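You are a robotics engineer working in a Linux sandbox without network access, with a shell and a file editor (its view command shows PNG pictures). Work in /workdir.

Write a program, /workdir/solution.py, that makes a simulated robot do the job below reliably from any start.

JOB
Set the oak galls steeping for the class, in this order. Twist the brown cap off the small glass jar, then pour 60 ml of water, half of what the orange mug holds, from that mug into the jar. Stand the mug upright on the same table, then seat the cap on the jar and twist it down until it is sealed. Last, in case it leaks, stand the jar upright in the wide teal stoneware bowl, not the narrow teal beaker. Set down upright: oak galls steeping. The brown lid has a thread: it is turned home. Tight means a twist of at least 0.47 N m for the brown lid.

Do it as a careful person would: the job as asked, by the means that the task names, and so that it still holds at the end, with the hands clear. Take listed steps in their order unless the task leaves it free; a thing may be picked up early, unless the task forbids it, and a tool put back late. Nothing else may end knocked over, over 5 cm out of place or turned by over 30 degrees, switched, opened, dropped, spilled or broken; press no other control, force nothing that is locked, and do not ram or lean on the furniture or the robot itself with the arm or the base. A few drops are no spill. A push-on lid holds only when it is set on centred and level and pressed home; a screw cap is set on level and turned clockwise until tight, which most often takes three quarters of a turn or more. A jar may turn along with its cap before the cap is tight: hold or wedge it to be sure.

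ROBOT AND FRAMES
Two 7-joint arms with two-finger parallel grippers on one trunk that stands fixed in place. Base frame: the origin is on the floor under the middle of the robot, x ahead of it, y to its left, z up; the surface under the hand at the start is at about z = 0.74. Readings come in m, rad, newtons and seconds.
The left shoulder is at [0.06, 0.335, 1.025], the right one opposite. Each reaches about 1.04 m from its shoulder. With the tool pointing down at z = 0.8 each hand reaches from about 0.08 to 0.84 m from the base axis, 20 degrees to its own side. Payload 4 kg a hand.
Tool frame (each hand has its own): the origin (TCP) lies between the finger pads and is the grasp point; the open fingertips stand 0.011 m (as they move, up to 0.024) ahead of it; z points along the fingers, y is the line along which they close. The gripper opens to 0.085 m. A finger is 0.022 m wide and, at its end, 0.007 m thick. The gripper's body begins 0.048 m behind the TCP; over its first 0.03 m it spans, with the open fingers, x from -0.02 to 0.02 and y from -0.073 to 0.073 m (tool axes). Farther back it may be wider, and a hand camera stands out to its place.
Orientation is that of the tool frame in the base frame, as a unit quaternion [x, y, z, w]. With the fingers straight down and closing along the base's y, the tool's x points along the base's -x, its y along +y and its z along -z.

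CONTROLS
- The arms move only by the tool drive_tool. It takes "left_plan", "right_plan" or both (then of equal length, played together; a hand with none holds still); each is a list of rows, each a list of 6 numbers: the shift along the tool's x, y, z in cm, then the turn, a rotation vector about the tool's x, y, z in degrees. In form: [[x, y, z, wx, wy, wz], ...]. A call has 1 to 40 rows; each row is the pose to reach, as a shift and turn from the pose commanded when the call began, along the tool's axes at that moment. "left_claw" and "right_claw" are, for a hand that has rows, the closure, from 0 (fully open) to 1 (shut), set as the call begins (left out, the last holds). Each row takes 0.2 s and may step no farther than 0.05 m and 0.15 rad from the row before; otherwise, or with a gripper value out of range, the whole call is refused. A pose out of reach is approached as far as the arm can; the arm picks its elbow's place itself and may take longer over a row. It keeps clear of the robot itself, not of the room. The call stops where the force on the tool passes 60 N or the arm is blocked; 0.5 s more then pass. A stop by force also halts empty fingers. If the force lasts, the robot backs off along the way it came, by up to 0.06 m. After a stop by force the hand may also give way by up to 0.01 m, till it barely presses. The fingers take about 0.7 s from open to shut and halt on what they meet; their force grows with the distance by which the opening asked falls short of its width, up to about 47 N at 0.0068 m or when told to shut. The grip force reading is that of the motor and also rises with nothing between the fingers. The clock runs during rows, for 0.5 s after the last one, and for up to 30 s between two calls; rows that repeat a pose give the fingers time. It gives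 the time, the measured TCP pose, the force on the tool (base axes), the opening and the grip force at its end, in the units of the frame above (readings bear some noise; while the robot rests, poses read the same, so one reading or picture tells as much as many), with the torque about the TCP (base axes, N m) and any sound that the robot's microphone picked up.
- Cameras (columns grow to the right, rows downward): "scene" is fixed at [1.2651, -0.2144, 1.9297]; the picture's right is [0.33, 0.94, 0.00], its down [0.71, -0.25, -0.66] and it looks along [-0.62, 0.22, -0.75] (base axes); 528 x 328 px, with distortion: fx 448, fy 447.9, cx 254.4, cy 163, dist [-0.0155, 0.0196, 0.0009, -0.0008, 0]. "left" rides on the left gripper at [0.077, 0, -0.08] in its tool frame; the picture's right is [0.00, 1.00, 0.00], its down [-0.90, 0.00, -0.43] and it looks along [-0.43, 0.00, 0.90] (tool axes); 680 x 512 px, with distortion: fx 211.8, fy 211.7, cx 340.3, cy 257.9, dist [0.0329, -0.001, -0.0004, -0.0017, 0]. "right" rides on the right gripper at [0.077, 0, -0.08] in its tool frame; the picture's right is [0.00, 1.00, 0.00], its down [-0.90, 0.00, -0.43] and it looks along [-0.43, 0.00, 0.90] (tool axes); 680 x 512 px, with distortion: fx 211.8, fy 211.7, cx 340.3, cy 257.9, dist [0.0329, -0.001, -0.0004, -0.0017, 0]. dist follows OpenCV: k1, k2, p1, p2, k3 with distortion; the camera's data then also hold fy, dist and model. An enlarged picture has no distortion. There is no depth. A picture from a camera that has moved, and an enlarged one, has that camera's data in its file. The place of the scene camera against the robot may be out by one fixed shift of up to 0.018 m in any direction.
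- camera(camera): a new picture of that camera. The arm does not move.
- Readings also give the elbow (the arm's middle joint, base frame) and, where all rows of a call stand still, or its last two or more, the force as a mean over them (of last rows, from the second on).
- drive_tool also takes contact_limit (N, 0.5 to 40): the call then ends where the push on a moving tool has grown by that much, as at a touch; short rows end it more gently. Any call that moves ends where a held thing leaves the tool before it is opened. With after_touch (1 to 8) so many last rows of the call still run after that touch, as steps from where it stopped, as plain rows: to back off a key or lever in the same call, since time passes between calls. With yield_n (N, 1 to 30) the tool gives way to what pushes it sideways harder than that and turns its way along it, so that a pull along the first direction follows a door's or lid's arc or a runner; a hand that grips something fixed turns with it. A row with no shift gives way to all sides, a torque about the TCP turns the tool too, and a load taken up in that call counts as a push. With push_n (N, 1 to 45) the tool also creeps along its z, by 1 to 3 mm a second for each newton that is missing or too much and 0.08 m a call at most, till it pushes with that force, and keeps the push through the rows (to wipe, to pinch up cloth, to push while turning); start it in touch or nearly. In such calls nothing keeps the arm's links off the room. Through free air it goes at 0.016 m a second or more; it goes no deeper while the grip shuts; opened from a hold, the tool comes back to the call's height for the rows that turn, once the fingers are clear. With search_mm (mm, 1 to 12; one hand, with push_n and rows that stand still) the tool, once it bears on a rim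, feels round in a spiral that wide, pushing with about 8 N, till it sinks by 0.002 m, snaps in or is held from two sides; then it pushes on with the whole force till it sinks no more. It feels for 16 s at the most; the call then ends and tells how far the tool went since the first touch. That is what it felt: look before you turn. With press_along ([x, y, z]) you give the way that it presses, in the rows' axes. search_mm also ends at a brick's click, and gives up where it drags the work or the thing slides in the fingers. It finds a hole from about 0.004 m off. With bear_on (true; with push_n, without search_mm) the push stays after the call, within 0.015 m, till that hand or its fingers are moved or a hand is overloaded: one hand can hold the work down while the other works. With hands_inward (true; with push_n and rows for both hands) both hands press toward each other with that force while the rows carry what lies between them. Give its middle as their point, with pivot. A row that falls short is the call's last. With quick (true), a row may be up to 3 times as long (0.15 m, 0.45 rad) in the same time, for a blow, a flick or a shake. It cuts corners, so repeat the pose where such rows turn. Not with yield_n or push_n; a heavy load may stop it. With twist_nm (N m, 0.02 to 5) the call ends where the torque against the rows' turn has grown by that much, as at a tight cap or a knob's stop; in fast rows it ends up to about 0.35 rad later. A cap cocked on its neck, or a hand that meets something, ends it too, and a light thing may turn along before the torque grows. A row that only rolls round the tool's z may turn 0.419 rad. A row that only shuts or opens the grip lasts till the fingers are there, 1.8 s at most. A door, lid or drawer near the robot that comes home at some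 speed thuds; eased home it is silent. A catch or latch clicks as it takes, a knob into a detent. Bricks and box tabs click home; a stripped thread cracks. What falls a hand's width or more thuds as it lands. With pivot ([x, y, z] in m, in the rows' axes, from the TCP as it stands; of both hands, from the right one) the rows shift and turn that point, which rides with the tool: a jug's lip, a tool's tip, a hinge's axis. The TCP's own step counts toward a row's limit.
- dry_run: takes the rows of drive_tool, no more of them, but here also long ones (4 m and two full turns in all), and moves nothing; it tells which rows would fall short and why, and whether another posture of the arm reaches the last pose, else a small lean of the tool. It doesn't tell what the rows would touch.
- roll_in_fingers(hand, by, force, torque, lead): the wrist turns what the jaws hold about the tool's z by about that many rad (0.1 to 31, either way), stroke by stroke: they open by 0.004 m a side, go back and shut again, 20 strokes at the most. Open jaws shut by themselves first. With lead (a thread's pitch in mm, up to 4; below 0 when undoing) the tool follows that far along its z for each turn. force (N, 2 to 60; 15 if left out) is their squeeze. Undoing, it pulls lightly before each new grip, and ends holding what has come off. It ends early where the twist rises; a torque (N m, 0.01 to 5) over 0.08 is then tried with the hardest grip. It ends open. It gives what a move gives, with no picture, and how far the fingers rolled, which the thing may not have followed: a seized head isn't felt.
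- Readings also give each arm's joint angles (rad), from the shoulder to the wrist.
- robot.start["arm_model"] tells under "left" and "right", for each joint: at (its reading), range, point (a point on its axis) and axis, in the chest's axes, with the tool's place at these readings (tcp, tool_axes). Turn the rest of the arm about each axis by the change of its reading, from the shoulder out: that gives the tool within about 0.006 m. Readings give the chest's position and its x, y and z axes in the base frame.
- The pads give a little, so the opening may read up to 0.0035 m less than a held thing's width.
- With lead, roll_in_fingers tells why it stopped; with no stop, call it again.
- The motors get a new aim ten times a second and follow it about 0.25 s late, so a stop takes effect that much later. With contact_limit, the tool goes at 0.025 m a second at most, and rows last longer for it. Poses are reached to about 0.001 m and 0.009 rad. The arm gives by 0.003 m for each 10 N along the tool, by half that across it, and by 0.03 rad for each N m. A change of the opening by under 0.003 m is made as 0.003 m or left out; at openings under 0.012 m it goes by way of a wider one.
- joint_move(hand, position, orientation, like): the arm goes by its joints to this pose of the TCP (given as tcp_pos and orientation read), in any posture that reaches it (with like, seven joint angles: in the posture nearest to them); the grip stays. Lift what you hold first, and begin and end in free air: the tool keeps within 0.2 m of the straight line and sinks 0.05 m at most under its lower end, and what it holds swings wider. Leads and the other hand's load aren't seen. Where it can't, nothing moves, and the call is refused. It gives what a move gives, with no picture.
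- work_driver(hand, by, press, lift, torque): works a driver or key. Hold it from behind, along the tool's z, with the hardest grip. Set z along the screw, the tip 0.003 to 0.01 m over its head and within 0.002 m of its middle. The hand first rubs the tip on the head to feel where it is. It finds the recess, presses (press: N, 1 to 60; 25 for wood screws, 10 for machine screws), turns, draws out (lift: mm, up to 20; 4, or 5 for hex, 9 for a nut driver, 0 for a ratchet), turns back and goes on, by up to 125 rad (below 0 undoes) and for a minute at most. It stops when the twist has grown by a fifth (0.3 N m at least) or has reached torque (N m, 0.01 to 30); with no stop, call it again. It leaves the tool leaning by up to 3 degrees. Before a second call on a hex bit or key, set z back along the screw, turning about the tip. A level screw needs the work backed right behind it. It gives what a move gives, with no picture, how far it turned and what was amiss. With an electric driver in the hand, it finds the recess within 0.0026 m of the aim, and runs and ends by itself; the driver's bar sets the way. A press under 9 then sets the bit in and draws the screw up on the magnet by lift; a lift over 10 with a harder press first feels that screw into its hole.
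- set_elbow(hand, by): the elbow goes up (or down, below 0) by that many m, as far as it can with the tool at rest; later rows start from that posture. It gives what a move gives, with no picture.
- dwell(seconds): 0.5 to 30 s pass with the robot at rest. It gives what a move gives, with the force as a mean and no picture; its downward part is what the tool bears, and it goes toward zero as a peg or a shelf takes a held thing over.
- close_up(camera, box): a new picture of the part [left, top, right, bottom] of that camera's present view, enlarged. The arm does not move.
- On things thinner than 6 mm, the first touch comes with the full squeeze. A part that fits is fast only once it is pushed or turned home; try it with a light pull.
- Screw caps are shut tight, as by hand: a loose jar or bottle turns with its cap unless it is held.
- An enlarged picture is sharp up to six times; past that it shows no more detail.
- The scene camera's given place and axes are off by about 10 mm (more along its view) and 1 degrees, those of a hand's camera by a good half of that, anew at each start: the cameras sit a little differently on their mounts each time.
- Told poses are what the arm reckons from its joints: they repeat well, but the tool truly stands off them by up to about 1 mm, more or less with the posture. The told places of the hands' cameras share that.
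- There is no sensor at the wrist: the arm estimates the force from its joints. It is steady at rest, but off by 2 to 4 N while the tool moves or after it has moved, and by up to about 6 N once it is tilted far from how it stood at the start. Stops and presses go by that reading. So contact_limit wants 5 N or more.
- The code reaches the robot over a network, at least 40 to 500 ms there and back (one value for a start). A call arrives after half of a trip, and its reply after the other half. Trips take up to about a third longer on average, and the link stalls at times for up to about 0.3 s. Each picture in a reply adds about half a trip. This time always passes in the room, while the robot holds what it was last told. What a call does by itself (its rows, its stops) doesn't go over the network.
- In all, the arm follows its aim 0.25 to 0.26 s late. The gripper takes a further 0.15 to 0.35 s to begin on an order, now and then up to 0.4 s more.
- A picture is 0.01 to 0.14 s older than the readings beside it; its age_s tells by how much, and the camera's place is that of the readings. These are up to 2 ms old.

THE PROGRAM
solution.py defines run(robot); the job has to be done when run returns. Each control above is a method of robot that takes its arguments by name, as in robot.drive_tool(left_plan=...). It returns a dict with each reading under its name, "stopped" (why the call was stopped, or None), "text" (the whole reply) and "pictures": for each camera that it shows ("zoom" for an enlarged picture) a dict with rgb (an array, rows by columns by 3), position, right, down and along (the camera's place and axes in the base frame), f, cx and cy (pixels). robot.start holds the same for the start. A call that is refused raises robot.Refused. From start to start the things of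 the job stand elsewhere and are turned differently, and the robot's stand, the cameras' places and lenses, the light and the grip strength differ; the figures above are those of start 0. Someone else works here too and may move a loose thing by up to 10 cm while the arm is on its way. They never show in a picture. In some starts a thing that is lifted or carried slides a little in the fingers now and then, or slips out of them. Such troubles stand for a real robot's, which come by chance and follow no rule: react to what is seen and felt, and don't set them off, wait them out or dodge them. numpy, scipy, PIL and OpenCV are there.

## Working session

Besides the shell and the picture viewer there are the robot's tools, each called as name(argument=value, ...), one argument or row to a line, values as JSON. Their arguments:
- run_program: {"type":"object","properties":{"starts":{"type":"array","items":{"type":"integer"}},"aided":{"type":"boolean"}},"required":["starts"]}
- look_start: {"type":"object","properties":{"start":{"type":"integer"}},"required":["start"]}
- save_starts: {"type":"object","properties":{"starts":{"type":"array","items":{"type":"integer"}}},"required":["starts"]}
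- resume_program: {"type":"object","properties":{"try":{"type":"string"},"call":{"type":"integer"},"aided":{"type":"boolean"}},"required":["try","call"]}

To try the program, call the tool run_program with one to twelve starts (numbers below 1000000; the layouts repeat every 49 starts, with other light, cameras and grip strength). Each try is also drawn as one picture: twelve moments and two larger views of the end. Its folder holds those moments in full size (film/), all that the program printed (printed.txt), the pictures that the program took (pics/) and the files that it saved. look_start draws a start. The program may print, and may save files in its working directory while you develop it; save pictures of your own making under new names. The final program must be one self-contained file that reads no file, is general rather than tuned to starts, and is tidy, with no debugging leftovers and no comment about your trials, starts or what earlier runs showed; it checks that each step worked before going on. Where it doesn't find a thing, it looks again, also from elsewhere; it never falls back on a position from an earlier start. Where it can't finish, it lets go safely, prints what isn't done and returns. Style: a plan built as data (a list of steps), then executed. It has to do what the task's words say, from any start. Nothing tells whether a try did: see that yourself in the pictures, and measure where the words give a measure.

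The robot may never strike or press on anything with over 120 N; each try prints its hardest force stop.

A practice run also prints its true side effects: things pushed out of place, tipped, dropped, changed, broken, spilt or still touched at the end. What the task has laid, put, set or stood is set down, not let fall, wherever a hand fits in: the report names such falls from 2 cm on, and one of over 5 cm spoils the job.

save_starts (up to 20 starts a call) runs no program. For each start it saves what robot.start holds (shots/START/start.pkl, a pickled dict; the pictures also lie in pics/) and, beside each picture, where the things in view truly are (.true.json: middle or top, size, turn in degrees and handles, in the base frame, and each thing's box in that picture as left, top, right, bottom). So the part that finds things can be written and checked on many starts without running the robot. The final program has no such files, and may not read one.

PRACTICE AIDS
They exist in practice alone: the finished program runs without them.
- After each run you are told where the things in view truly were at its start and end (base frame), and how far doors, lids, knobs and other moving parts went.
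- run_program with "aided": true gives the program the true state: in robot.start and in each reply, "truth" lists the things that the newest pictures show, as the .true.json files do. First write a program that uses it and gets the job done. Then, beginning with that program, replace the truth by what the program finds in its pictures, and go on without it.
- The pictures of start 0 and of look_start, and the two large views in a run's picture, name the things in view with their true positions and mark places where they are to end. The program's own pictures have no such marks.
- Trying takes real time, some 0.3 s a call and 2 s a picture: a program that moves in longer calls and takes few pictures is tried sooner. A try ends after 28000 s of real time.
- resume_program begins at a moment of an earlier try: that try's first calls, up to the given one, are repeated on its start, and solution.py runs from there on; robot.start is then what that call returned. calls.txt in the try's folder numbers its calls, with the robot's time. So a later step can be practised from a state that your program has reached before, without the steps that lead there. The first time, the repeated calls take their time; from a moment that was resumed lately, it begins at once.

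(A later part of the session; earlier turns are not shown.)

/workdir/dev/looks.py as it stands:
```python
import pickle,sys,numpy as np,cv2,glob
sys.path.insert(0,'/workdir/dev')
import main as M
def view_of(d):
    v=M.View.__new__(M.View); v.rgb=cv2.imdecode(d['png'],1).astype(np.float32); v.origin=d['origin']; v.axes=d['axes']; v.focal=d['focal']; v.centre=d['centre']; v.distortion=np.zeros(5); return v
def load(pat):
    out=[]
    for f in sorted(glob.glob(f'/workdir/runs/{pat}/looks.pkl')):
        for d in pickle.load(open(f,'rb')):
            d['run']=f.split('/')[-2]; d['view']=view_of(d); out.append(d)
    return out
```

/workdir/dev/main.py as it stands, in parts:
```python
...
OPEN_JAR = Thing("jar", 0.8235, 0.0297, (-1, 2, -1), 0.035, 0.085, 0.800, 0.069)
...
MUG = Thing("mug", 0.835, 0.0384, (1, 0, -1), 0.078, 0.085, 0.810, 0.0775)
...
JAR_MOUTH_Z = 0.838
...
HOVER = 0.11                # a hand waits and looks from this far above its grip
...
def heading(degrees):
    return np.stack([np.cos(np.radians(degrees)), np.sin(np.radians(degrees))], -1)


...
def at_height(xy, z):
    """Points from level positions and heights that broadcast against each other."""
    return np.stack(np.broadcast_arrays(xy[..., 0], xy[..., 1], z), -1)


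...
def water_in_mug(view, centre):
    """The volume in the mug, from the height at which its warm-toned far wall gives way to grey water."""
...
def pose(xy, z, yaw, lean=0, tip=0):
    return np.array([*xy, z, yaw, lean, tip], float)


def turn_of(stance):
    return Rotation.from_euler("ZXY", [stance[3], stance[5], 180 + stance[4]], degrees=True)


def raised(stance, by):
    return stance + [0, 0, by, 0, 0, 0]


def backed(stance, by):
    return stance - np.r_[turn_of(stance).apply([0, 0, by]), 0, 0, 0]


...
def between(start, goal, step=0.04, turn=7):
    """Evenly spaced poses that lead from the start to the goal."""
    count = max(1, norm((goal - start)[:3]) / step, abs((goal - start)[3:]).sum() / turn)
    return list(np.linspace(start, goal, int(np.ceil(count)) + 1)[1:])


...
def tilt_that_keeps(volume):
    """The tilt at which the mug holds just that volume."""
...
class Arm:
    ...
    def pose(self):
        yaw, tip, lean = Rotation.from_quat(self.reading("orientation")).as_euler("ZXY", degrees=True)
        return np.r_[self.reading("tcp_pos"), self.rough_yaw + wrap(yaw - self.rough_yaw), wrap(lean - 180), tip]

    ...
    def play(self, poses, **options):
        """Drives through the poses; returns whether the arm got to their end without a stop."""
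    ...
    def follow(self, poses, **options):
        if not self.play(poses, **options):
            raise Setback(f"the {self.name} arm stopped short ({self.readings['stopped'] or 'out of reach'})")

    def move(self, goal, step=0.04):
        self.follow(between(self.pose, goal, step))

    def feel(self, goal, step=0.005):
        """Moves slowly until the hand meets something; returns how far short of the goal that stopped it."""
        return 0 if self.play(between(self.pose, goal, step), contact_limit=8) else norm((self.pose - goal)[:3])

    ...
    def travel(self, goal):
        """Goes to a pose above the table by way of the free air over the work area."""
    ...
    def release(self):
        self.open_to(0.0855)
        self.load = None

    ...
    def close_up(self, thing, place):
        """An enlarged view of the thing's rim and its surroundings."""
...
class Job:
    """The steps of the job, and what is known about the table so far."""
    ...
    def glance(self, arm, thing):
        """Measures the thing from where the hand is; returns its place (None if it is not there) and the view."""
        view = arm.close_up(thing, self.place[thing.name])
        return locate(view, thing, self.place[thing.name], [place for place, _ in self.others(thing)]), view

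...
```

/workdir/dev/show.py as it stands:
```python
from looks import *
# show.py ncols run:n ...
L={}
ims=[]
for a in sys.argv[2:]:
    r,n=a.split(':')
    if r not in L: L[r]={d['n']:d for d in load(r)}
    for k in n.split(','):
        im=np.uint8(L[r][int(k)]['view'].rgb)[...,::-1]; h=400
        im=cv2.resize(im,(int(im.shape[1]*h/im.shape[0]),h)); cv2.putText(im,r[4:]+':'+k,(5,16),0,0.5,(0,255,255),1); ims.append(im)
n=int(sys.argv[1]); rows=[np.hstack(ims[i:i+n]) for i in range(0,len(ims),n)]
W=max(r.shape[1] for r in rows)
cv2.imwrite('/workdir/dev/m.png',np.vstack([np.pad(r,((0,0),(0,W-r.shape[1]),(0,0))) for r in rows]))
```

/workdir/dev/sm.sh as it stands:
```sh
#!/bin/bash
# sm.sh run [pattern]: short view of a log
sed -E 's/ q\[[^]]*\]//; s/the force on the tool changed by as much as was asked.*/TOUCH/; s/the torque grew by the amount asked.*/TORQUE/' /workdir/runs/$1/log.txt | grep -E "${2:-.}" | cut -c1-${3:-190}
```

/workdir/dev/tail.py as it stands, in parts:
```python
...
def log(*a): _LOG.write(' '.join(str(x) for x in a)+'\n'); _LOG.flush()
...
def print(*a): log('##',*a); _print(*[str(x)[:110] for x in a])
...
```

```bash
cd /workdir/dev; python show.py 3 031_start28:110,113,137,161 031_start6:107,110 031_start10:109; ./sm.sh 031_start6 . 170 | sed -n '/STEP.*pour/,$p' | head -70
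```

```text
== STEP pour 60 ml into the jar and stand the mug upright
94 t232 {'right_plan': 7} [0.4648, 0.05, 0.9592] y-40.2 l0.1 t-0.1 F[0.5, -0.4, 0.0] Mz0.0 w0.0853 
   evidence 0.82 next 0.22 at [0.4626 0.051 ]
   LOC 95 jar z0.8235 -> [0.4631 0.051 ] err [ 1.1 -0. ] moved [-0.6  1. ]
96 t236 {'right_plan': 13} [0.401, -0.3618, 1.0484] y-129.9 l0.0 t-0.1 F[0.0, 1.2, -0.6] Mz-0.13 w0.0853 
97 t239 {'left_plan': 11} [0.3149, 0.1015, 0.9195] y59.8 l-0.2 t0.4 F[0.6, 2.5, 0.1] Mz-0.12 w0.0853 
   evidence 0.87 next 0.28 at [0.3141 0.1003]
   LOC 98 mug z0.835 -> [0.3153 0.1011] err [-0.2  1.4] moved [ 0.2 -0.2]
   handle 146.0 true 149.0
   water 120.8
99 t243 {'right_plan': 17} [0.4229, -0.1681, 0.9806] y-14.9 l0.0 t0.0 F[0.5, -1.0, 1.1] Mz-0.04 w0.0853 
100 t244 {'left_plan': 2} [0.3516, 0.1558, 0.9597] y56.0 l0.3 t-0.4 F[-0.3, -1.4, 1.2] Mz-0.01 w0.0853 
101 t247 {'left_plan': 11} [0.3521, 0.1554, 0.9309] y56.2 l75.0 t0.1 F[-1.4, 1.8, 0.7] Mz0.5 w0.0853 
102 t252 {'left_plan': 25, 'contact_limit': 8} [0.3519, 0.1557, 0.8105] y56.2 l74.9 t0.2 F[-0.5, 0.2, 4.1] Mz0.21 w0.0853 
   evidence 0.87 next 0.30 at [0.3143 0.0991]
   LOC 103 mug z0.835 -> [0.314  0.0991] err [-1.4 -0.6] moved [-1.2 -2. ]
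   evidence 0.78 next 0.23 at [0.4631 0.05  ]
   LOC 104 jar z0.8235 -> [0.4633 0.0499] err [ 1.3 -1.1] moved [ 0.2 -1.1]
105 t256 {'left_plan': 14, 'contact_limit': 8} [0.3166, 0.1039, 0.794] y55.8 l74.9 t-0.1 F[0.2, 2.8, 1.8] Mz0.18 w0.0853 
106 t258 {'left_plan': 2, 'left_claw': 0.23} [0.3171, 0.104, 0.7943] y55.8 l74.9 t-0.2 F[0.9, 3.1, 3.3] Mz0.25 w0.0785 
   evidence 0.86 next 0.36 at [0.3135 0.0996]
   LOC 107 mug z0.8355235428646923 -> [0.3134 0.0997] err [-1.  0.] moved [-2.1 -1.8]
108 t260 {'left_plan': 8} [0.3164, 0.1037, 0.9129] y55.8 l74.9 t-0.1 F[-1.2, 0.2, -4.4] Mz0.21 w0.0796 
109 t263 {'left_plan': 8} [0.4283, 0.0777, 0.9114] y56.1 l75.3 t-0.1 F[-1.6, 1.5, -2.4] Mz0.32 w0.0796 
   evidence 0.34 next 0.33 at [0.5047 0.0743]
   LOC 110 mug z0.9526235428646923 -> None err None moved None
111 t265 {'left_plan': 8} [0.3171, 0.1044, 0.9147] y55.9 l74.8 t0.1 F[-0.1, 2.0, -4.2] Mz0.3 w0.0785 
112 t270 {'left_plan': 25, 'contact_limit': 8} [0.3164, 0.1035, 0.8043] y55.9 l74.8 t0.1 F[0.7, -0.2, -0.4] Mz-0.06 w0.0785 stopped in row 25 (left hand): TOUCH
113 t272 {'left_plan': 2, 'left_claw': 0.0} [0.3164, 0.1035, 0.8039] y55.9 l75.2 t-0.1 F[-0.7, 1.4, -0.2] Mz0.26 w0.0853 
114 t274 {'left_plan': 7} [0.3522, 0.1555, 0.8105] y55.9 l74.8 t-0.1 F[-3.0, -0.9, -1.3] Mz0.46 w0.0853 
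115 t276 {'left_plan': 5} [0.3519, 0.1551, 0.93] y56.4 l74.7 t-0.0 F[-0.8, 1.0, -3.4] Mz0.1 w0.0853 
116 t278 {'left_plan': 11} [0.3525, 0.1559, 0.9617] y55.8 l0.3 t0.2 F[-0.7, 0.2, 0.0] Mz-0.11 w0.0853 
   cpu 0.6 {'oak gall jar': ([0.462, 0.051, 0.789], -70.0, 0), 'mug': ([0.418, 0.222, 0.771], 55.0, 89), 'stoneware bowl': ([0.383, -0.254, 0.786], 12.0, 0), 'brown lid':
## Setback in 'pour 60 ml into the jar and stand the mug upright': the mug is not to be seen in the hand
== STEP pour 60 ml into the jar and stand the mug upright
117 t281 {'left_plan': 11} [0.4, 0.3607, 1.0494] y130.1 l-0.2 t0.2 F[-0.4, 0.1, 0.4] Mz-0.06 w0.0853 
118 t283 {'right_plan': 6} [0.463, 0.0517, 0.9584] y-40.2 l0.1 t-0.1 F[-0.5, -0.2, 1.6] Mz-0.03 w0.0853 
   evidence 0.81 next 0.20 at [0.4641 0.051 ]
   LOC 119 jar z0.8235 -> [0.4636 0.0508] err [ 1.6 -0.2] moved [ 0.6 -0.2]
120 t287 {'right_plan': 13} [0.4014, -0.3613, 1.0493] y-129.8 l0.3 t-0.0 F[0.4, 0.3, 0.7] Mz-0.06 w0.0853 
121 t290 {'left_plan': 11} [0.3152, 0.1002, 0.921] y60.1 l0.2 t-0.1 F[-0.9, 2.0, 2.0] Mz0.03 w0.0853 
   evidence 0.39 next 0.34 at [0.3423 0.1021]
   LOC 122 mug z0.835 -> None err None moved None
123 t292 {'left_plan': 7} [0.43, 0.3005, 1.0804] y40.0 l-20.0 t0.1 F[-0.7, 0.1, -0.1] Mz-0.09 w0.0853 
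125 t294 {'left_plan': 6} [0.3503, 0.1695, 1.1094] y24.7 l0.0 t0.0 F[0.6, 0.8, -0.3] Mz0.04 w0.0853 
127 t298 {'left_plan': 16} [0.3905, 0.1509, 1.0303] y110.1 l19.9 t-0.0 F[-2.4, 0.7, 1.0] Mz0.27 w0.0853 
129 t303 {'left_plan': 18} [0.3998, 0.1294, 1.0705] y-159.9 l-9.6 t0.2 F[-0.2, 1.5, -0.9] Mz-0.13 w0.0853 
131 t307 {'left_plan': 17} [0.3902, 0.3003, 1.0299] y-69.8 l14.8 t-0.5 F[0.2, -1.3, -0.2] Mz-0.09 w0.0853 
133 t313 {'left_plan': 26} [0.3994, 0.3599, 1.0501] y129.8 l0.1 t-0.4 F[-0.3, -0.5, -0.3] Mz-0.1 w0.0853 
   evidence 0.61 next 0.55 at [0.752 0.138]
   handle 318.0 true 55.0
134 t318 {'left_plan': 19} [0.74, 0.1383, 0.9176] y60.0 l-0.2 t0.0 F[-0.4, 0.7, 2.1] Mz-0.03 w0.0853 
   cpu 0.7 {'oak gall jar': ([0.462, 0.051, 0.789], -70.0, 0), 'mug': ([0.418, 0.222, 0.771], 55.0, 89), 'stoneware bowl': ([0.383, -0.254, 0.786], 12.0, 0), 'brown lid':
## Setback in 'pour 60 ml into the jar and stand the mug upright': the left arm stopped short (out of reach)
== STEP pour 60 ml into the jar and stand the mug upright
135 t324 {'left_plan': 19} [0.4001, 0.3605, 1.0497] y130.1 l0.2 t0.3 F[-0.1, -1.6, 0.0] Mz-0.09 w0.0853 
136 t327 {'right_plan': 13} [0.4639, 0.0513, 0.9575] y-39.8 l-0.3 t-0.1 F[1.0, -0.6, 1.5] Mz-0.27 w0.0853 
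   evidence 0.83 next 0.20 at [0.4636 0.0508]
   LOC 137 jar z0.8235 -> [0.4635 0.0508] err [ 1.5 -0.2] moved [-0.1  0. ]
138 t331 {'right_plan': 13} [0.399, -0.3602, 1.049] y-130.5 l0.1 t-0.2 F[1.3, 0.7, 1.1] Mz-0.09 w0.0853 
139 t336 {'left_plan': 19} [0.741, 0.1385, 0.9192] y60.1 l-0.3 t-0.2 F[-0.2, 1.3, 1.3] Mz-0.05 w0.0853 
   evidence 0.54 next 0.47 at [0.776 0.117]
   LOC 140 mug z0.835 -> [0.7737 0.1182] err [366.  -89.1] moved [ 21.7 -19.8]
   handle 55.0 true 55.0
   water 241.9
141 t342 {'left_plan': 16} [0.7354, 0.1183, 0.9207] y59.6 l0.2 t-0.6 F[-3.5, 2.0, -0.2] Mz-0.31 w0.0853 
   cpu 0.3 {'oak gall jar': ([0.462, 0.051, 0.789], -70.0, 0), 'mug': ([0.418, 0.222, 0.771], 55.0, 89), 'stoneware bowl': ([0.383, -0.254, 0.786], 12.0, 0), 'brown lid':
## Setback in 'pour 60 ml into the jar and stand the mug upright': the left arm stopped short (out of reach)
== STEP pour 60 ml into the jar and stand the mug upright
142 t347 {'left_plan': 18} [0.3981, 0.358, 1.052] y130.2 l-0.2 t0.4 F[-0.2, 0.1, 0.9] Mz-0.15 w0.0853 
```

View /workdir/dev/m.png

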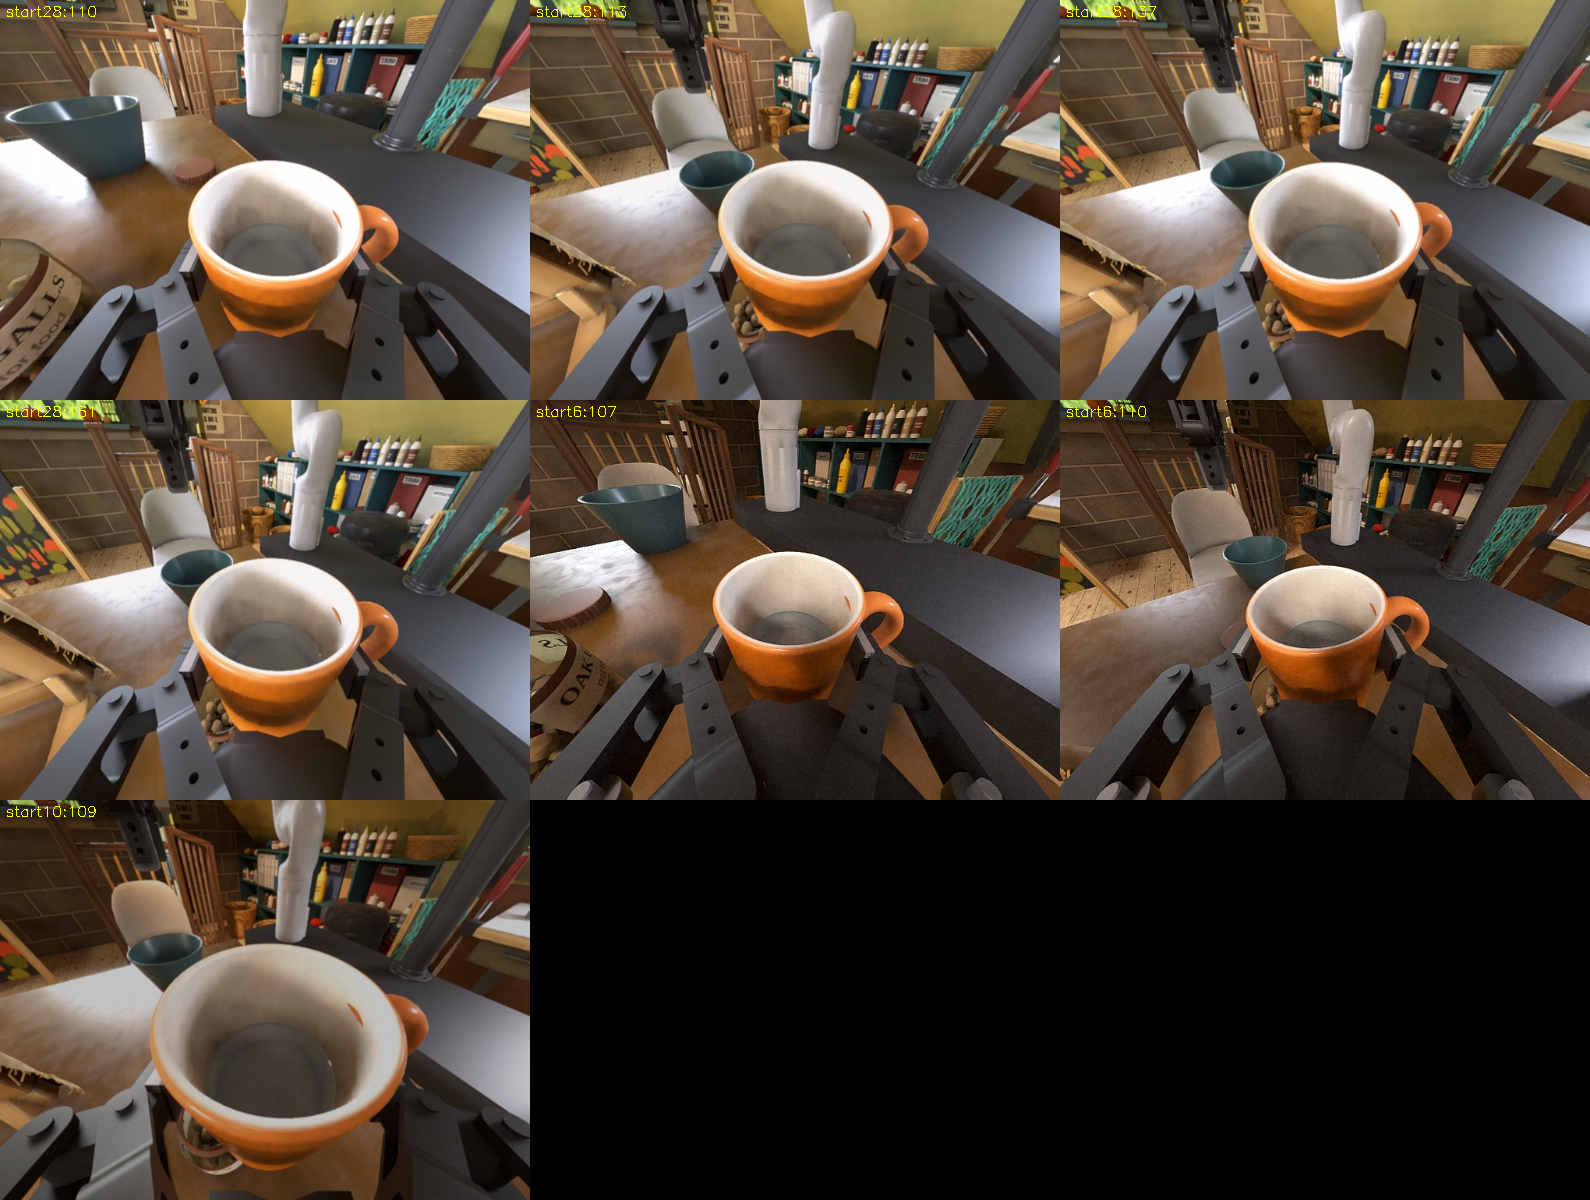

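```bash
cd /workdir/dev; ./sm.sh 031_start28 . 150 | sed -n '/STEP.*pour/,$p' | grep -E "LOC 1(10|13|34|37|58|61)|evidence|^1(09|11|12) " | sed -n 1,16p; echo; ./sm.sh 031_start10 . 170 | sed -n '/STEP.*pour/,$p' | sed -n 12,40p
```

```text
   evidence 0.85 next 0.24 at [0.461  0.0523]
   evidence 0.95 next 0.28 at [0.3153 0.0989]
   evidence 0.88 next 0.29 at [0.3155 0.098 ]
   evidence 0.79 next 0.19 at [0.461  0.0519]
109 t286 {'left_plan': 2, 'left_claw': 0.23} [0.3165, 0.1012, 0.7944] y59.2 l75.1 t0.2 F[1.8, -0.3, -1.2] Mz0.03 w0.0784 
   evidence 0.80 next 0.41 at [0.316  0.0977]
   LOC 110 mug z0.8356235428646923 -> [0.3156 0.0978] err [-0.2 -0.5] moved [ 0.6 -0.9]
111 t288 {'left_plan': 8} [0.317, 0.1017, 0.9136] y59.1 l74.7 t-0.2 F[-0.3, -0.3, -6.4] Mz-0.16 w0.0784 
112 t291 {'left_plan': 8} [0.4238, 0.0763, 0.9113] y58.8 l75.0 t0.3 F[-0.2, -1.0, -5.3] Mz0.0 w0.0784 
   evidence 0.56 next 0.53 at [0.4653 0.0318]
   LOC 113 mug z0.9525235428646923 -> [0.4665 0.0326] err [ 43.8 -41.7] moved [ 44.2 -41.3]
   evidence 0.87 next 0.23 at [0.461  0.0519]
   evidence 0.95 next 0.27 at [0.3155 0.098 ]
   evidence 0.86 next 0.29 at [0.3159 0.0973]
   evidence 0.79 next 0.19 at [0.4609 0.0519]
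   evidence 0.88 next 0.39 at [0.3156 0.0965]

99 t236 {'left_plan': 2} [0.3525, 0.1546, 0.9603] y57.0 l0.3 t-0.1 F[-0.5, 0.1, 0.6] Mz0.0 w0.0852 
100 t239 {'left_plan': 11} [0.3532, 0.1539, 0.93] y57.2 l75.0 t-0.1 F[3.1, 1.5, 1.8] Mz-0.49 w0.0852 
101 t244 {'left_plan': 24, 'contact_limit': 8} [0.353, 0.1545, 0.8108] y57.1 l74.9 t-0.1 F[3.5, 0.9, 2.3] Mz-0.45 w0.0852 
   evidence 0.85 next 0.29 at [0.3163 0.0981]
   LOC 102 mug z0.835 -> [0.3162 0.0974] err [-0.4 -1.6] moved [-1.1 -1.7]
   evidence 0.81 next 0.24 at [0.46   0.0489]
   LOC 103 jar z0.8235 -> [0.46   0.0485] err [ 1.  -1.5] moved [ 0.1 -1.4]
104 t248 {'left_plan': 14, 'contact_limit': 8} [0.3186, 0.1018, 0.7938] y56.9 l74.9 t0.3 F[3.0, 2.0, -0.3] Mz-0.52 w0.0852 
105 t249 {'left_plan': 2, 'left_claw': 0.23} [0.3186, 0.1015, 0.7939] y57.0 l75.0 t0.3 F[3.2, 1.0, 0.7] Mz-0.42 w0.0784 
   evidence 0.79 next 0.44 at [0.317  0.0981]
   LOC 106 mug z0.8351235428646924 -> [0.3167 0.0982] err [ 0.1 -0.8] moved [-0.3 -0.9]
107 t252 {'left_plan': 8} [0.3189, 0.1017, 0.9137] y56.9 l75.2 t-0.2 F[2.8, -0.1, -3.4] Mz-0.63 w0.0776 
108 t254 {'left_plan': 8} [0.4242, 0.0763, 0.9113] y56.9 l74.6 t0.3 F[1.0, 1.1, -4.3] Mz-0.26 w0.0776 
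   evidence 0.39 next 0.35 at [0.4526 0.0399]
   LOC 109 mug z0.9525235428646923 -> None err None moved None
110 t256 {'left_plan': 8} [0.3189, 0.1014, 0.9146] y57.1 l75.1 t0.2 F[3.4, 0.9, -4.2] Mz-0.62 w0.0776 
111 t262 {'left_plan': 25, 'contact_limit': 8} [0.3195, 0.101, 0.796] y57.0 l75.1 t-0.3 F[2.2, 1.1, -2.5] Mz-0.22 w0.0776 stopped in row 25 (left hand): TOUCH
112 t263 {'left_plan': 2, 'left_claw': 0.0} [0.3195, 0.101, 0.796] y57.0 l75.1 t-0.3 F[2.4, 1.3, 0.2] Mz-0.26 w0.0852 
113 t265 {'left_plan': 7} [0.3531, 0.1541, 0.8104] y57.0 l75.0 t-0.3 F[2.5, -0.4, 0.2] Mz-0.57 w0.0852 
114 t267 {'left_plan': 5} [0.3531, 0.1541, 0.931] y57.0 l74.8 t0.1 F[2.0, 0.7, -2.3] Mz-0.43 w0.0852 
115 t270 {'left_plan': 11} [0.3535, 0.1542, 0.9599] y57.0 l0.3 t0.3 F[0.8, 0.9, -1.5] Mz-0.18 w0.0852 
   cpu 0.6 {'oak gall jar': ([0.459, 0.05, 0.789], 114.0, 0), 'mug': ([0.303, 0.106, 0.787], 155.0, 0), 'stoneware bowl': ([0.434, -0.27, 0.786], 81.0, 0), 'brown lid': (
## Setback in 'pour 60 ml into the jar and stand the mug upright': the mug is not to be seen in the hand
== STEP pour 60 ml into the jar and stand the mug upright
116 t272 {'left_plan': 11} [0.3994, 0.3598, 1.0496] y130.2 l0.4 t0.1 F[0.7, 0.5, -0.2] Mz-0.08 w0.0852 
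117 t274 {'right_plan': 6} [0.4601, 0.0503, 0.9581] y-40.0 l0.1 t-0.4 F[0.1, 0.2, 1.4] Mz-0.04 w0.0852 
   evidence 0.86 next 0.19 at [0.46   0.0499]
   LOC 118 jar z0.8235 -> [0.4596 0.05  ] err [0.6 0. ] moved [-0.4  0.1]
119 t278 {'right_plan': 13} [0.3991, -0.3609, 1.0486] y-129.9 l0.5 t0.1 F[-1.0, 1.5, 1.4] Mz-0.04 w0.0852 
```

```bash
cd /workdir/dev; for s in 1 45; do echo == $s; ./sm.sh 031_start$s . 170 | sed -n '/STEP.*seat/,$p' | grep -E "LOC|contact_limit|Setback|cpu|claw" | cut -c1-260 | head -42; done
```

```text
== 1
   LOC 126 cap z0.755 -> [ 0.3216 -0.26  ] err [0.6 1. ] moved [-0.2  0.1]
   LOC 128 cap z0.755 -> [ 0.3216 -0.2597] err [0.6 1.3] moved [0.  0.3]
129 t337 {'right_plan': 23, 'contact_limit': 8} [0.3215, -0.2596, 0.7623] y-10.0 l0.1 t-0.0 F[2.1, 0.1, -0.1] Mz-0.22 w0.0853 
130 t338 {'right_plan': 2, 'right_claw': 0.44} [0.3215, -0.2597, 0.7626] y-10.0 l-0.0 t-0.1 F[1.5, -0.5, 0.6] Mz-0.22 w0.0592 
132 t340 {'right_plan': 2, 'contact_limit': 8} [0.3197, -0.2606, 0.7628] y-10.0 l0.0 t0.0 F[1.4, 1.6, -0.2] Mz-0.12 w0.0592 
133 t342 {'right_plan': 2, 'right_claw': 0.0} [0.32, -0.2605, 0.7627] y-10.0 l-0.3 t0.1 F[1.3, 0.9, -0.5] Mz-0.09 w0.0853 
   LOC 136 cap z0.755 -> [ 0.3209 -0.2598] err [0.9 0.2] moved [1.2 0.8]
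   LOC 138 jar z0.8235 -> [0.4612 0.05  ] err [0.2 1. ] moved [-0.5 -0.2]
142 t366 {'left_plan': 25, 'contact_limit': 8} [0.4612, 0.1005, 0.8082] y-90.2 l-59.8 t0.0 F[-1.4, 0.0, 3.6] Mz0.3 w0.0853 
   LOC 144 jar z0.8235 -> [0.4613 0.0498] err [0.3 0.8] moved [ 0.1 -0.2]
145 t373 {'left_plan': 11, 'contact_limit': 8} [0.461, 0.0569, 0.7825] y-89.7 l-59.8 t-0.1 F[-2.4, 0.2, 1.5] Mz0.41 w0.0853 
146 t375 {'left_plan': 2, 'left_claw': 0.33} [0.461, 0.0564, 0.7828] y-89.6 l-59.9 t-0.1 F[-2.3, 0.1, 1.9] Mz0.55 w0.0673 
   LOC 147 jar z0.8235 -> [0.4613 0.0498] err [0.3 0.8] moved [ 0.1 -0.2]
   LOC 149 cap z0.755 -> [ 0.3205 -0.2598] err [0.5 0.2] moved [-0.4  0. ]
150 t384 {'right_plan': 23, 'contact_limit': 8} [0.3203, -0.2591, 0.7614] y-39.9 l-0.1 t0.0 F[2.5, 0.9, 0.2] Mz-0.03 w0.0853 
151 t386 {'right_plan': 2, 'right_claw': 0.44} [0.3203, -0.2591, 0.7617] y-40.0 l-0.1 t0.1 F[2.1, 0.9, 0.3] Mz-0.04 w0.0595 
154 t396 {'right_plan': 14, 'contact_limit': 8} [0.4612, 0.0507, 0.8594] y-40.0 l-0.1 t0.0 F[1.3, 1.1, 0.8] Mz-0.27 w0.0595 stopped in row 10 (right hand): TOUCH
156 t407 {'right_plan': 23, 'contact_limit': 8} [0.3207, -0.2603, 0.7625] y-40.0 l-0.2 t0.1 F[1.1, 0.0, -1.0] Mz-0.14 w0.0595 
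157 t409 {'right_plan': 2, 'right_claw': 0.0} [0.3208, -0.2606, 0.7624] y-40.0 l-0.2 t0.2 F[1.4, 0.3, -0.3] Mz-0.17 w0.0853 
159 t414 {'left_plan': 2, 'left_claw': 0.0} [0.4607, 0.0568, 0.7829] y-89.6 l-59.9 t-0.0 F[-3.1, 0.2, 1.3] Mz0.49 w0.0847 
   cpu 1.1 {'oak gall jar': ([0.461, 0.049, 0.789], -15.0, 0), 'mug': ([0.299, 0.109, 0.787], 151.0, 0), 'stoneware bowl': ([0.419, -0.152, 0.786], 94.0, 0), 'brown lid':
## Setback in 'seat the cap and twist it tight': the cap does not settle on the neck
   LOC 165 cap z0.755 -> [ 0.3221 -0.2608] err [1.1 0.2] moved [ 2.1 -0.8]
   LOC 167 cap z0.755 -> [ 0.3218 -0.2599] err [0.8 1.1] moved [-0.3  0.9]
168 t437 {'right_plan': 23, 'contact_limit': 8} [0.3212, -0.2595, 0.7624] y-9.8 l0.2 t-0.1 F[2.2, 0.5, 1.3] Mz-0.14 w0.0853 
169 t439 {'right_plan': 2, 'right_claw': 0.44} [0.3211, -0.2594, 0.7624] y-9.8 l0.2 t-0.1 F[2.2, 0.5, 2.0] Mz-0.14 w0.0592 
171 t441 {'right_plan': 2, 'contact_limit': 8} [0.3201, -0.2602, 0.7623] y-9.8 l0.3 t-0.1 F[1.9, 1.2, 2.2] Mz-0.32 w0.0592 
172 t442 {'right_plan': 2, 'right_claw': 0.0} [0.3201, -0.2602, 0.7623] y-9.8 l0.3 t-0.1 F[1.7, 1.2, 1.5] Mz-0.34 w0.0853 
   LOC 175 cap z0.755 -> [ 0.3209 -0.2599] err [0.9 0.1] moved [0.8 0.3]
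   LOC 177 jar z0.8235 -> [0.4609 0.0499] err [-0.1  0.9] moved [-0.4  0.2]
181 t466 {'left_plan': 25, 'contact_limit': 8} [0.4609, 0.0995, 0.8078] y-90.1 l-60.3 t-0.3 F[-2.0, 0.2, 0.6] Mz0.26 w0.0847 
   LOC 183 jar z0.8235 -> [0.4609 0.0504] err [-0.1  1.4] moved [0.  0.4]
184 t474 {'left_plan': 10, 'contact_limit': 8} [0.4608, 0.0566, 0.7824] y-90.1 l-60.2 t0.2 F[-1.3, 0.0, 2.3] Mz0.22 w0.0847 
185 t475 {'left_plan': 2, 'left_claw': 0.33} [0.4608, 0.0568, 0.7827] y-90.1 l-60.2 t0.2 F[-1.4, 0.2, 2.6] Mz0.23 w0.0673 
   LOC 186 jar z0.8235 -> [0.4609 0.0503] err [0.9 1.3] moved [-0.   0.4]
   LOC 188 cap z0.755 -> [ 0.3206 -0.2598] err [0.6 0.2] moved [-0.3  0.1]
189 t485 {'right_plan': 23, 'contact_limit': 8} [0.3207, -0.2587, 0.7618] y-40.0 l0.2 t-0.2 F[2.4, -0.1, 1.6] Mz-0.01 w0.0847 
190 t486 {'right_plan': 2, 'right_claw': 0.44} [0.3206, -0.2588, 0.7621] y-40.0 l0.2 t-0.2 F[2.2, -0.1, 1.9] Mz-0.04 w0.0595 
193 t496 {'right_plan': 15, 'contact_limit': 8} [0.4608, 0.0517, 0.8601] y-40.1 l0.2 t-0.2 F[0.0, 1.9, 0.6] Mz-0.11 w0.0595 stopped in row 10 (right hand): TOUCH
195 t507 {'right_plan': 23, 'contact_limit': 8} [0.3209, -0.2602, 0.7621] y-40.0 l0.1 t-0.0 F[0.8, 1.1, 2.4] Mz-0.13 w0.0595 
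196 t509 {'right_plan': 2, 'right_claw': 0.0} [0.3209, -0.2602, 0.7621] y-40.0 l0.1 t-0.0 F[1.1, 1.2, 0.6] Mz-0.16 w0.0853 
198 t514 {'left_plan': 2, 'left_claw': 0.0} [0.4608, 0.057, 0.7826] y-90.0 l-60.2 t0.1 F[-1.2, 0.2, 2.4] Mz0.21 w0.0847 
== 45
   LOC 129 cap z0.755 -> [ 0.4811 -0.2597] err [0.1 0.3] moved [ 0.2 -0. ]
   LOC 131 jar z0.8235 -> [0.4617 0.0523] err [-0.3  0.3] moved [0.1 0.1]
135 t350 {'left_plan': 25, 'contact_limit': 8} [0.4614, 0.1026, 0.8077] y-90.0 l-60.1 t-0.1 F[-0.3, 1.7, -0.1] Mz-0.12 w0.0851 
   LOC 137 jar z0.8235 -> [0.4619 0.0525] err [-0.1  0.5] moved [0.1 0.2]
138 t356 {'left_plan': 10, 'contact_limit': 8} [0.4616, 0.0591, 0.7829] y-90.0 l-60.0 t-0.1 F[0.5, 2.0, 0.6] Mz-0.08 w0.0851 
139 t358 {'left_plan': 2, 'left_claw': 0.33} [0.4619, 0.0595, 0.783] y-89.9 l-60.0 t-0.2 F[1.7, 1.9, 1.0] Mz-0.11 w0.0684 
   LOC 140 jar z0.8235 -> [0.4618 0.0524] err [-0.2  0.4] moved [0.1 0.1]
   LOC 142 cap z0.755 -> [ 0.4812 -0.2599] err [0.2 0.1] moved [ 0.1 -0.2]
143 t367 {'right_plan': 22, 'contact_limit': 8} [0.4824, -0.26, 0.7631] y-40.1 l0.0 t0.1 F[-1.2, 0.0, 0.7] Mz0.07 w0.0847 
144 t369 {'right_plan': 2, 'right_claw': 0.44} [0.4824, -0.26, 0.763] y-40.1 l0.0 t0.1 F[-1.3, -0.1, 0.9] Mz0.07 w0.0587 
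147 t379 {'right_plan': 15, 'contact_limit': 8} [0.4634, 0.0524, 0.8608] y-40.1 l0.0 t0.0 F[-1.2, -0.3, 1.2] Mz-0.01 w0.0587 stopped in row 10 (right hand): TOUCH
149 t390 {'right_plan': 23, 'contact_limit': 8} [0.4808, -0.2603, 0.7628] y-40.1 l-0.0 t0.3 F[-1.0, -0.5, 3.0] Mz0.2 w0.0587 
150 t391 {'right_plan': 2, 'right_claw': 0.0} [0.4807, -0.2605, 0.7619] y-40.1 l0.0 t0.1 F[-1.6, -1.0, 0.1] Mz-0.2 w0.0851 
152 t397 {'left_plan': 2, 'left_claw': 0.0} [0.4616, 0.0596, 0.783] y-90.0 l-60.0 t-0.1 F[0.7, 2.1, 0.4] Mz-0.11 w0.0851 
   cpu 0.6 {'oak gall jar': ([0.461, 0.052, 0.789], -159.0, 0), 'mug': ([0.299, 0.106, 0.787], 153.0, 0), 'stoneware bowl': ([0.344, -0.086, 0.786], 76.0, 0), 'brown lid'
## Setback in 'seat the cap and twist it tight': the cap does not settle on the neck
   LOC 158 cap z0.755 -> [ 0.4802 -0.259 ] err [0.2 1. ] moved [0.2 1. ]
   LOC 160 jar z0.8235 -> [0.4614 0.0524] err [0.4 0.4] moved [-0.5 -0. ]
164 t432 {'left_plan': 25, 'contact_limit': 8} [0.4615, 0.1034, 0.8074] y-90.0 l-60.0 t-0.1 F[-0.8, 2.2, -0.1] Mz0.04 w0.0851 
   LOC 166 jar z0.8235 -> [0.4612 0.0526] err [0.2 0.6] moved [-0.2  0.2]
167 t439 {'left_plan': 11, 'contact_limit': 8} [0.4612, 0.0589, 0.7829] y-90.0 l-60.0 t-0.1 F[-1.0, 1.5, 0.0] Mz0.13 w0.0851 
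168 t441 {'left_plan': 2, 'left_claw': 0.33} [0.4615, 0.0592, 0.7829] y-90.0 l-60.0 t-0.1 F[-0.5, 1.2, 0.2] Mz0.05 w0.0684 
   LOC 169 jar z0.8235 -> [0.4613 0.0525] err [-0.7  0.5] moved [-0.1  0.1]
   LOC 171 cap z0.755 -> [ 0.4805 -0.2591] err [0.5 0.9] moved [ 0.3 -0.1]
172 t450 {'right_plan': 22, 'contact_limit': 8} [0.4807, -0.2597, 0.7631] y-40.0 l0.2 t0.3 F[-0.5, 0.7, 0.1] Mz-0.06 w0.0851 
173 t452 {'right_plan': 2, 'right_claw': 0.44} [0.4805, -0.2598, 0.7631] y-40.0 l0.2 t0.3 F[-0.7, 0.7, 0.2] Mz-0.07 w0.0587 
176 t462 {'right_plan': 14, 'contact_limit': 8} [0.4613, 0.0516, 0.8527] y-40.1 l0.0 t0.0 F[0.3, -1.1, 2.3] Mz-0.11 w0.0587 stopped in row 13 (right hand): TOUCH
179 t474 {'right_plan': 2, 'right_claw': 0.16} [0.4608, 0.0517, 0.8507] y-139.9 l-0.2 t0.3 F[0.4, 0.2, -0.4] Mz-0.12 w0.0716 
181 t479 {'right_plan': 2, 'right_claw': 0.44} [0.4614, 0.0512, 0.8514] y-39.8 l0.3 t0.5 F[0.3, -0.7, -1.7] Mz0.01 w0.0583 
183 t489 {'right_plan': 2, 'right_claw': 0.16} [0.4609, 0.0517, 0.8496] y-140.4 l-0.2 t0.8 F[-0.2, -0.4, -0.3] Mz-0.03 w0.0724 
185 t494 {'right_plan': 2, 'right_claw': 0.44} [0.461, 0.0519, 0.8508] y-39.9 l-0.0 t0.3 F[-1.1, -0.2, -1.7] Mz-0.07 w0.0587 
187 t503 {'right_plan': 2, 'right_claw': 0.16} [0.4604, 0.0515, 0.8501] y-104.4 l0.0 t0.2 F[-0.4, 0.6, 0.3] Mz-0.04 w0.0716 
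189 t507 {'right_plan': 2, 'right_claw': 0.44} [0.4602, 0.0519, 0.8501] y-39.9 l-0.0 t0.3 F[0.1, -0.6, -0.7] Mz-0.11 w0.0597 
191 t510 {'right_plan': 2, 'right_claw': 0.0} [0.4599, 0.0518, 0.85] y-42.2 l-0.0 t0.3 F[-0.1, -0.5, -0.8] Mz-0.03 w0.0851 
193 t516 {'left_plan': 2, 'left_claw': 0.0} [0.4605, 0.0603, 0.7829] y-92.5 l-59.8 t-0.1 F[-0.5, 1.0, 0.2] Mz-0.03 w0.0851 
   cpu 0.6 {'oak gall jar': ([0.46, 0.052, 0.789], -164.0, 0), 'mug': ([0.299, 0.106, 0.787], 153.0, 0), 'stoneware bowl': ([0.344, -0.086, 0.786], 76.0, 0), 'brown lid':
   LOC 199 jar z0.8405 -> [0.4601 0.0515] err [ 0.1 -0.5] moved [-1.1 -1. ]
201 t536 {'right_plan': 23, 'contact_limit': 8} [0.4596, 0.0515, 0.8483] y-120.3 l0.0 t0.0 F[-0.1, -0.8, -1.0] Mz-0.12 w0.0851 
202 t538 {'right_plan': 2, 'right_claw': 0.44} [0.4596, 0.0515, 0.8486] y-120.3 l0.2 t-0.0 F[-0.8, -0.2, -0.3] Mz-0.13 w0.0597 
   LOC 205 bowl z0.83 -> [ 0.3435 -0.0849] err [-0.5  1.1] moved [1.5 1.1]
207 t550 {'right_plan': 23, 'contact_limit': 8} [0.3433, -0.0848, 0.8531] y-120.3 l0.2 t0.1 F[0.7, -0.9, -3.2] Mz0.02 w0.0597 
208 t552 {'right_plan': 2, 'right_claw': 0.0} [0.3434, -0.0849, 0.8533] y-120.3 l0.2 t0.1 F[0.6, 0.4, 0.1] Mz-0.03 w0.0851 
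```

```bash
cd /workdir; ls runs/031_start1 runs/031_start1/film | head -40; cat runs/031_start1/printed.txt; ./dev/sm.sh 031_start1 . 170 | sed -n '/STEP.*pour/,/STEP.*seat/p' | cut -c1-150; grep -n "" runs/031_start1/calls.txt | sed -n '100,112p' | cut -c1-100; ls dev
```

```text
runs/031_start1:
calls.txt
film
film.png
log.txt
looks.pkl
pics
printed.txt
solution.py
survey.pkl

runs/031_start1/film:
00_0s.png
01_26s.png
02_56s.png
03_96s.png
04_123s.png
05_158s.png
06_201s.png
07_258s.png
08_325s.png
09_454s.png
10_568s.png
11_690s.png
Poured 66 ml of 120 ml, by the level in the mug.
Setback in 'seat the cap and twist it tight': the cap does not settle on the neck
Setback in 'seat the cap and twist it tight': the cap does not settle on the neck
The oak galls are steeping.
== STEP pour 60 ml into the jar and stand the mug upright
94 t254 {'right_plan': 11} [0.4598, 0.0485, 0.9602] y-39.8 l-0.4 t0.0 F[2.4, -0.2, 0.8] Mz-0.16 w0.0853 
   evidence 0.84 next 0.22 at [0.4618 0.0497]
   LOC 95 jar z0.8235 -> [0.4617 0.0502] err [0.7 1.2] moved [-0.1  1.4]
96 t258 {'right_plan': 13} [0.3997, -0.3621, 1.0479] y-130.2 l0.4 t-0.4 F[1.5, 2.3, 0.4] Mz-0.15 w0.0853 
97 t260 {'left_plan': 11} [0.3143, 0.1015, 0.9204] y59.9 l0.1 t0.1 F[-1.5, -0.1, 0.8] Mz0.08 w0.0847 
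   evidence 0.66 next 0.36 at [0.3138 0.102 ]
   LOC 98 mug z0.835 -> [0.3141 0.1022] err [-1.9  1.4] moved [0.3 0.2]
   handle 149.0 true 153.0
   water 120.0
99 t265 {'right_plan': 17} [0.4222, -0.1699, 0.98] y-15.2 l-0.2 t-0.1 F[0.8, 1.9, 1.9] Mz-0.11 w0.0853 
100 t266 {'left_plan': 2} [0.3479, 0.1585, 0.9599] y59.2 l0.1 t-0.2 F[-0.3, 0.1, -0.1] Mz0.09 w0.0847 
101 t269 {'left_plan': 11} [0.3487, 0.1591, 0.9305] y59.0 l74.9 t-0.1 F[-2.2, -0.1, 2.1] Mz0.15 w0.0847 
102 t274 {'left_plan': 24, 'contact_limit': 8} [0.3465, 0.1584, 0.8105] y59.0 l74.9 t0.0 F[-4.1, -0.6, 3.1] Mz0.43 w0.0847 
   evidence 0.90 next 0.33 at [0.3131 0.1002]
   LOC 103 mug z0.835 -> [0.3129 0.0992] err [-3.2 -1.6] moved [-1.2 -3. ]
   evidence 0.77 next 0.25 at [0.4617 0.0502]
   LOC 104 jar z0.8235 -> [0.4616 0.0503] err [0.6 1.3] moved [-0.1  0.2]
105 t278 {'left_plan': 13, 'contact_limit': 8} [0.3155, 0.1046, 0.7941] y58.9 l75.1 t0.4 F[-2.5, -0.3, 3.2] Mz0.17 w0.0847 
106 t280 {'left_plan': 2, 'left_claw': 0.23} [0.316, 0.1046, 0.7944] y59.1 l75.1 t0.4 F[-1.2, -1.0, 3.9] Mz0.2 w0.0785 
   evidence 0.91 next 0.48 at [0.3115 0.1011]
   LOC 107 mug z0.8356235428646923 -> [0.3112 0.1006] err [-2.5 -0.6] moved [-3.3 -1.5]
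108 t282 {'left_plan': 8} [0.3144, 0.1051, 0.914] y58.7 l75.0 t0.0 F[-1.9, -0.2, -2.3] Mz-0.01 w0.0785 
109 t285 {'left_plan': 8} [0.4259, 0.0757, 0.9116] y59.1 l75.0 t-0.0 F[-3.4, 1.1, -1.4] Mz0.39 w0.0785 
   evidence 0.74 next 0.38 at [0.4214 0.0722]
   LOC 110 mug z0.9528235428646923 -> [0.4212 0.0721] err [-2.5 -0.1] moved [-3.2 -1.1]
111 t290 {'left_plan': 19} [0.4102, 0.0838, 0.891] y59.3 l74.7 t54.4 F[-1.2, 0.2, 0.3] Mz0.12 w0.0785 
   evidence 0.69 next 0.30 at [0.4617 0.0502]
   LOC 112 jar z0.8235 -> [0.4616 0.0502] err [0.6 1.2] moved [-0.1  0. ]
113 t296 {'left_plan': 30} [0.41, 0.0851, 0.9003] y58.5 l75.4 t42.9 F[-1.5, 0.8, -0.4] Mz0.03 w0.0785 
114 t300 {'left_plan': 15} [0.4257, 0.076, 0.9117] y59.0 l75.1 t0.3 F[-2.9, 0.3, -1.3] Mz0.29 w0.0785 
115 t302 {'left_plan': 8} [0.3146, 0.1044, 0.9139] y59.2 l74.7 t-0.1 F[-2.9, 0.1, -0.6] Mz0.31 w0.0785 
116 t308 {'left_plan': 25, 'contact_limit': 8} [0.3163, 0.1038, 0.7947] y59.0 l74.9 t0.0 F[-0.3, -0.3, 5.3] Mz0.15 w0.0785 
117 t310 {'left_plan': 2, 'left_claw': 0.0} [0.3163, 0.1038, 0.7948] y59.0 l74.9 t0.0 F[-1.9, 0.0, 2.7] Mz0.22 w0.0853 
118 t312 {'left_plan': 7} [0.3478, 0.1591, 0.8085] y59.1 l75.4 t-0.3 F[-3.4, -0.3, 1.9] Mz0.3 w0.0853 
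119 t314 {'left_plan': 5} [0.3477, 0.1574, 0.9308] y59.0 l74.9 t-0.1 F[-4.0, 1.1, 2.3] Mz0.44 w0.0853 
120 t316 {'left_plan': 11} [0.3483, 0.1591, 0.9591] y59.0 l0.3 t0.2 F[-0.8, -0.8, 1.4] Mz0.0 w0.0853 
121 t320 {'right_plan': 17} [0.4005, -0.3602, 1.0503] y-129.9 l0.2 t0.2 F[1.7, 2.0, -0.5] Mz-0.2 w0.0853 
122 t321 {'left_plan': 2} [0.3143, 0.1018, 0.9197] y59.9 l-0.5 t-0.0 F[-2.1, 1.4, 0.4] Mz0.06 w0.0853 
   evidence 0.63 next 0.43 at [0.3121 0.1022]
   LOC 123 mug z0.835 -> [0.3125 0.102 ] err [-2.3  1.7] moved [-1.6 -0.2]
   handle 148.0 true 151.0
   water 53.8
## Poured 66 ml of 120 ml, by the level in the mug.
   cpu 0.9 {'oak gall jar': ([0.461, 0.049, 0.789], -14.0, 0), 'mug': ([0.299, 0.109, 0.787], 151.0, 0), 'stoneware bowl': ([0.419, -0.152, 0.786], 94
== STEP seat the cap and twist it tight
100:100 266.1 s drive_tool
101:101 268.9 s drive_tool
102:102 274.4 s drive_tool
103:103 274.5 s close_up
104:104 274.8 s close_up
105:105 278.2 s drive_tool
106:106 279.8 s drive_tool
107:107 280.0 s close_up
108:108 282.4 s drive_tool
109:109 284.7 s drive_tool
110:110 284.9 s close_up
111:111 289.5 s drive_tool
112:112 289.6 s close_up
c1.py
cal.pkl
cal28.pkl
cam.py
data.py
e1.py
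e10.py
e11.py
e12.py
e13.py
e14.py
e15.py
e16.py
e17.py
e18.py
e19.py
e2.py
e3.py
e4.py
e5.py
e6.py
e7.py
e8.py
e9.py
g1.py
k2.py
k3.py
k4.py
kin.py
lib0.py
log.txt
looks.py
lst.py
m.png
m1.png
main.py
main_v1.py
mont.py
mp.py
r1.py
show.py
sm.sh
t1.py
t10.py
t11.py
t2.py
t3.py
t4.py
t5.py
t6.py
t7.py
t8.py
t9.py
tail.py
v1.py
v2.py
v3.py
v4.py
```

```bash
cd /workdir; grep "cal " runs/031_start1/log.txt; cat > dev/xp.py <<'EOF'

# ======== pour experiment
def pouring_pose(grip, mug, jar, tilt, ahead=None):
    forward = heading(grip[3] - 90)
    lip_in_hand = turn_of(grip).inv().apply(at_height(mug + MUG.rim_radius * forward, MUG.rim_z) - grip[:3])
    lip = at_height(jar + (P['ahead'] if ahead is None else ahead) * forward,
                    JAR_MOUTH_Z + P.get('up',0)+np.interp(tilt, [0, 30, 45, 60, 74], [0.115, 0.095, 0.062, 0.037, 0.030]))
    stance = np.r_[lip, grip[3:5], tilt]
    stance[:3] -= turn_of(stance).apply(lip_in_hand)
    return stance
def _run(robot):
    job=Job(robot); arm=job.left
    arm.rough_yaw=59; job.right.rough_yaw=-15
    arm.mount_error=np.array(CAL[0])/1000; job.right.mount_error=np.array(CAL[1])/1000
    mug=np.array([0.3141,0.1022]); jar=np.array([0.4617,0.0502]); job.place=dict(mug=mug,jar=jar); job.handle=149; job.jar=OPEN_JAR; arm.load=MUG
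    grip = backed(pose(mug, 0.793, 59, 75), 0.003)
    brink = tilt_that_keeps(120) - 5
    def tilts(start, end, step, **k):
        count = int(np.ceil(abs(end - start) / step)) + 1
        return [pouring_pose(grip, mug, jar, tilt, **k) for tilt in np.linspace(start, end, count)[1:]]
    def snap():
        job.right.close_up(OPEN_JAR, jar)
    last=tilt_that_keeps(60)+0.4+P.get('extra',0); log('brink',brink,'last',last)
    arm.follow(tilts(0,brink,3))
    exec(P['code'])
    arm.play(tilts(arm.pose[5], 0, 3))
    arm.play(between(arm.pose, raised(grip, 0.12), step=0.015))
    arm.feel(raised(grip, -0.001)); arm.release()
    ready=backed(grip,0.065); arm.move(ready,step=0.01); arm.move(raised(ready,0.12)); arm.move(pose(ready[:2],0.96,59))
    arm.travel(pose(mug, MUG.grip_z + HOVER, 60)); f,v=job.glance(arm,MUG); w=water_in_mug(v,f); print('left in mug %.1f'%w)
    job.right.travel(pose(jar+(-0.01,-0.06),0.95,-15)); job.right.close_up(OPEN_JAR._replace(rim_z=0.76,rim_radius=0.05),jar)
EOF
cat > dev/xp.sh <<'EOF'
#!/bin/bash
cd /workdir; (cat dev/main.py dev/tail.py dev/xp.py; echo "CAL=$CAL"; echo "P=$1") > solution.py
EOF
chmod +x dev/xp.sh
```

```text
   cal [ 1.2 -6.5  2.1  1.9  2.5 -1.8]
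   cal [-5.8  1.5  7.5 -0.4 -0.3 -4.8]
```

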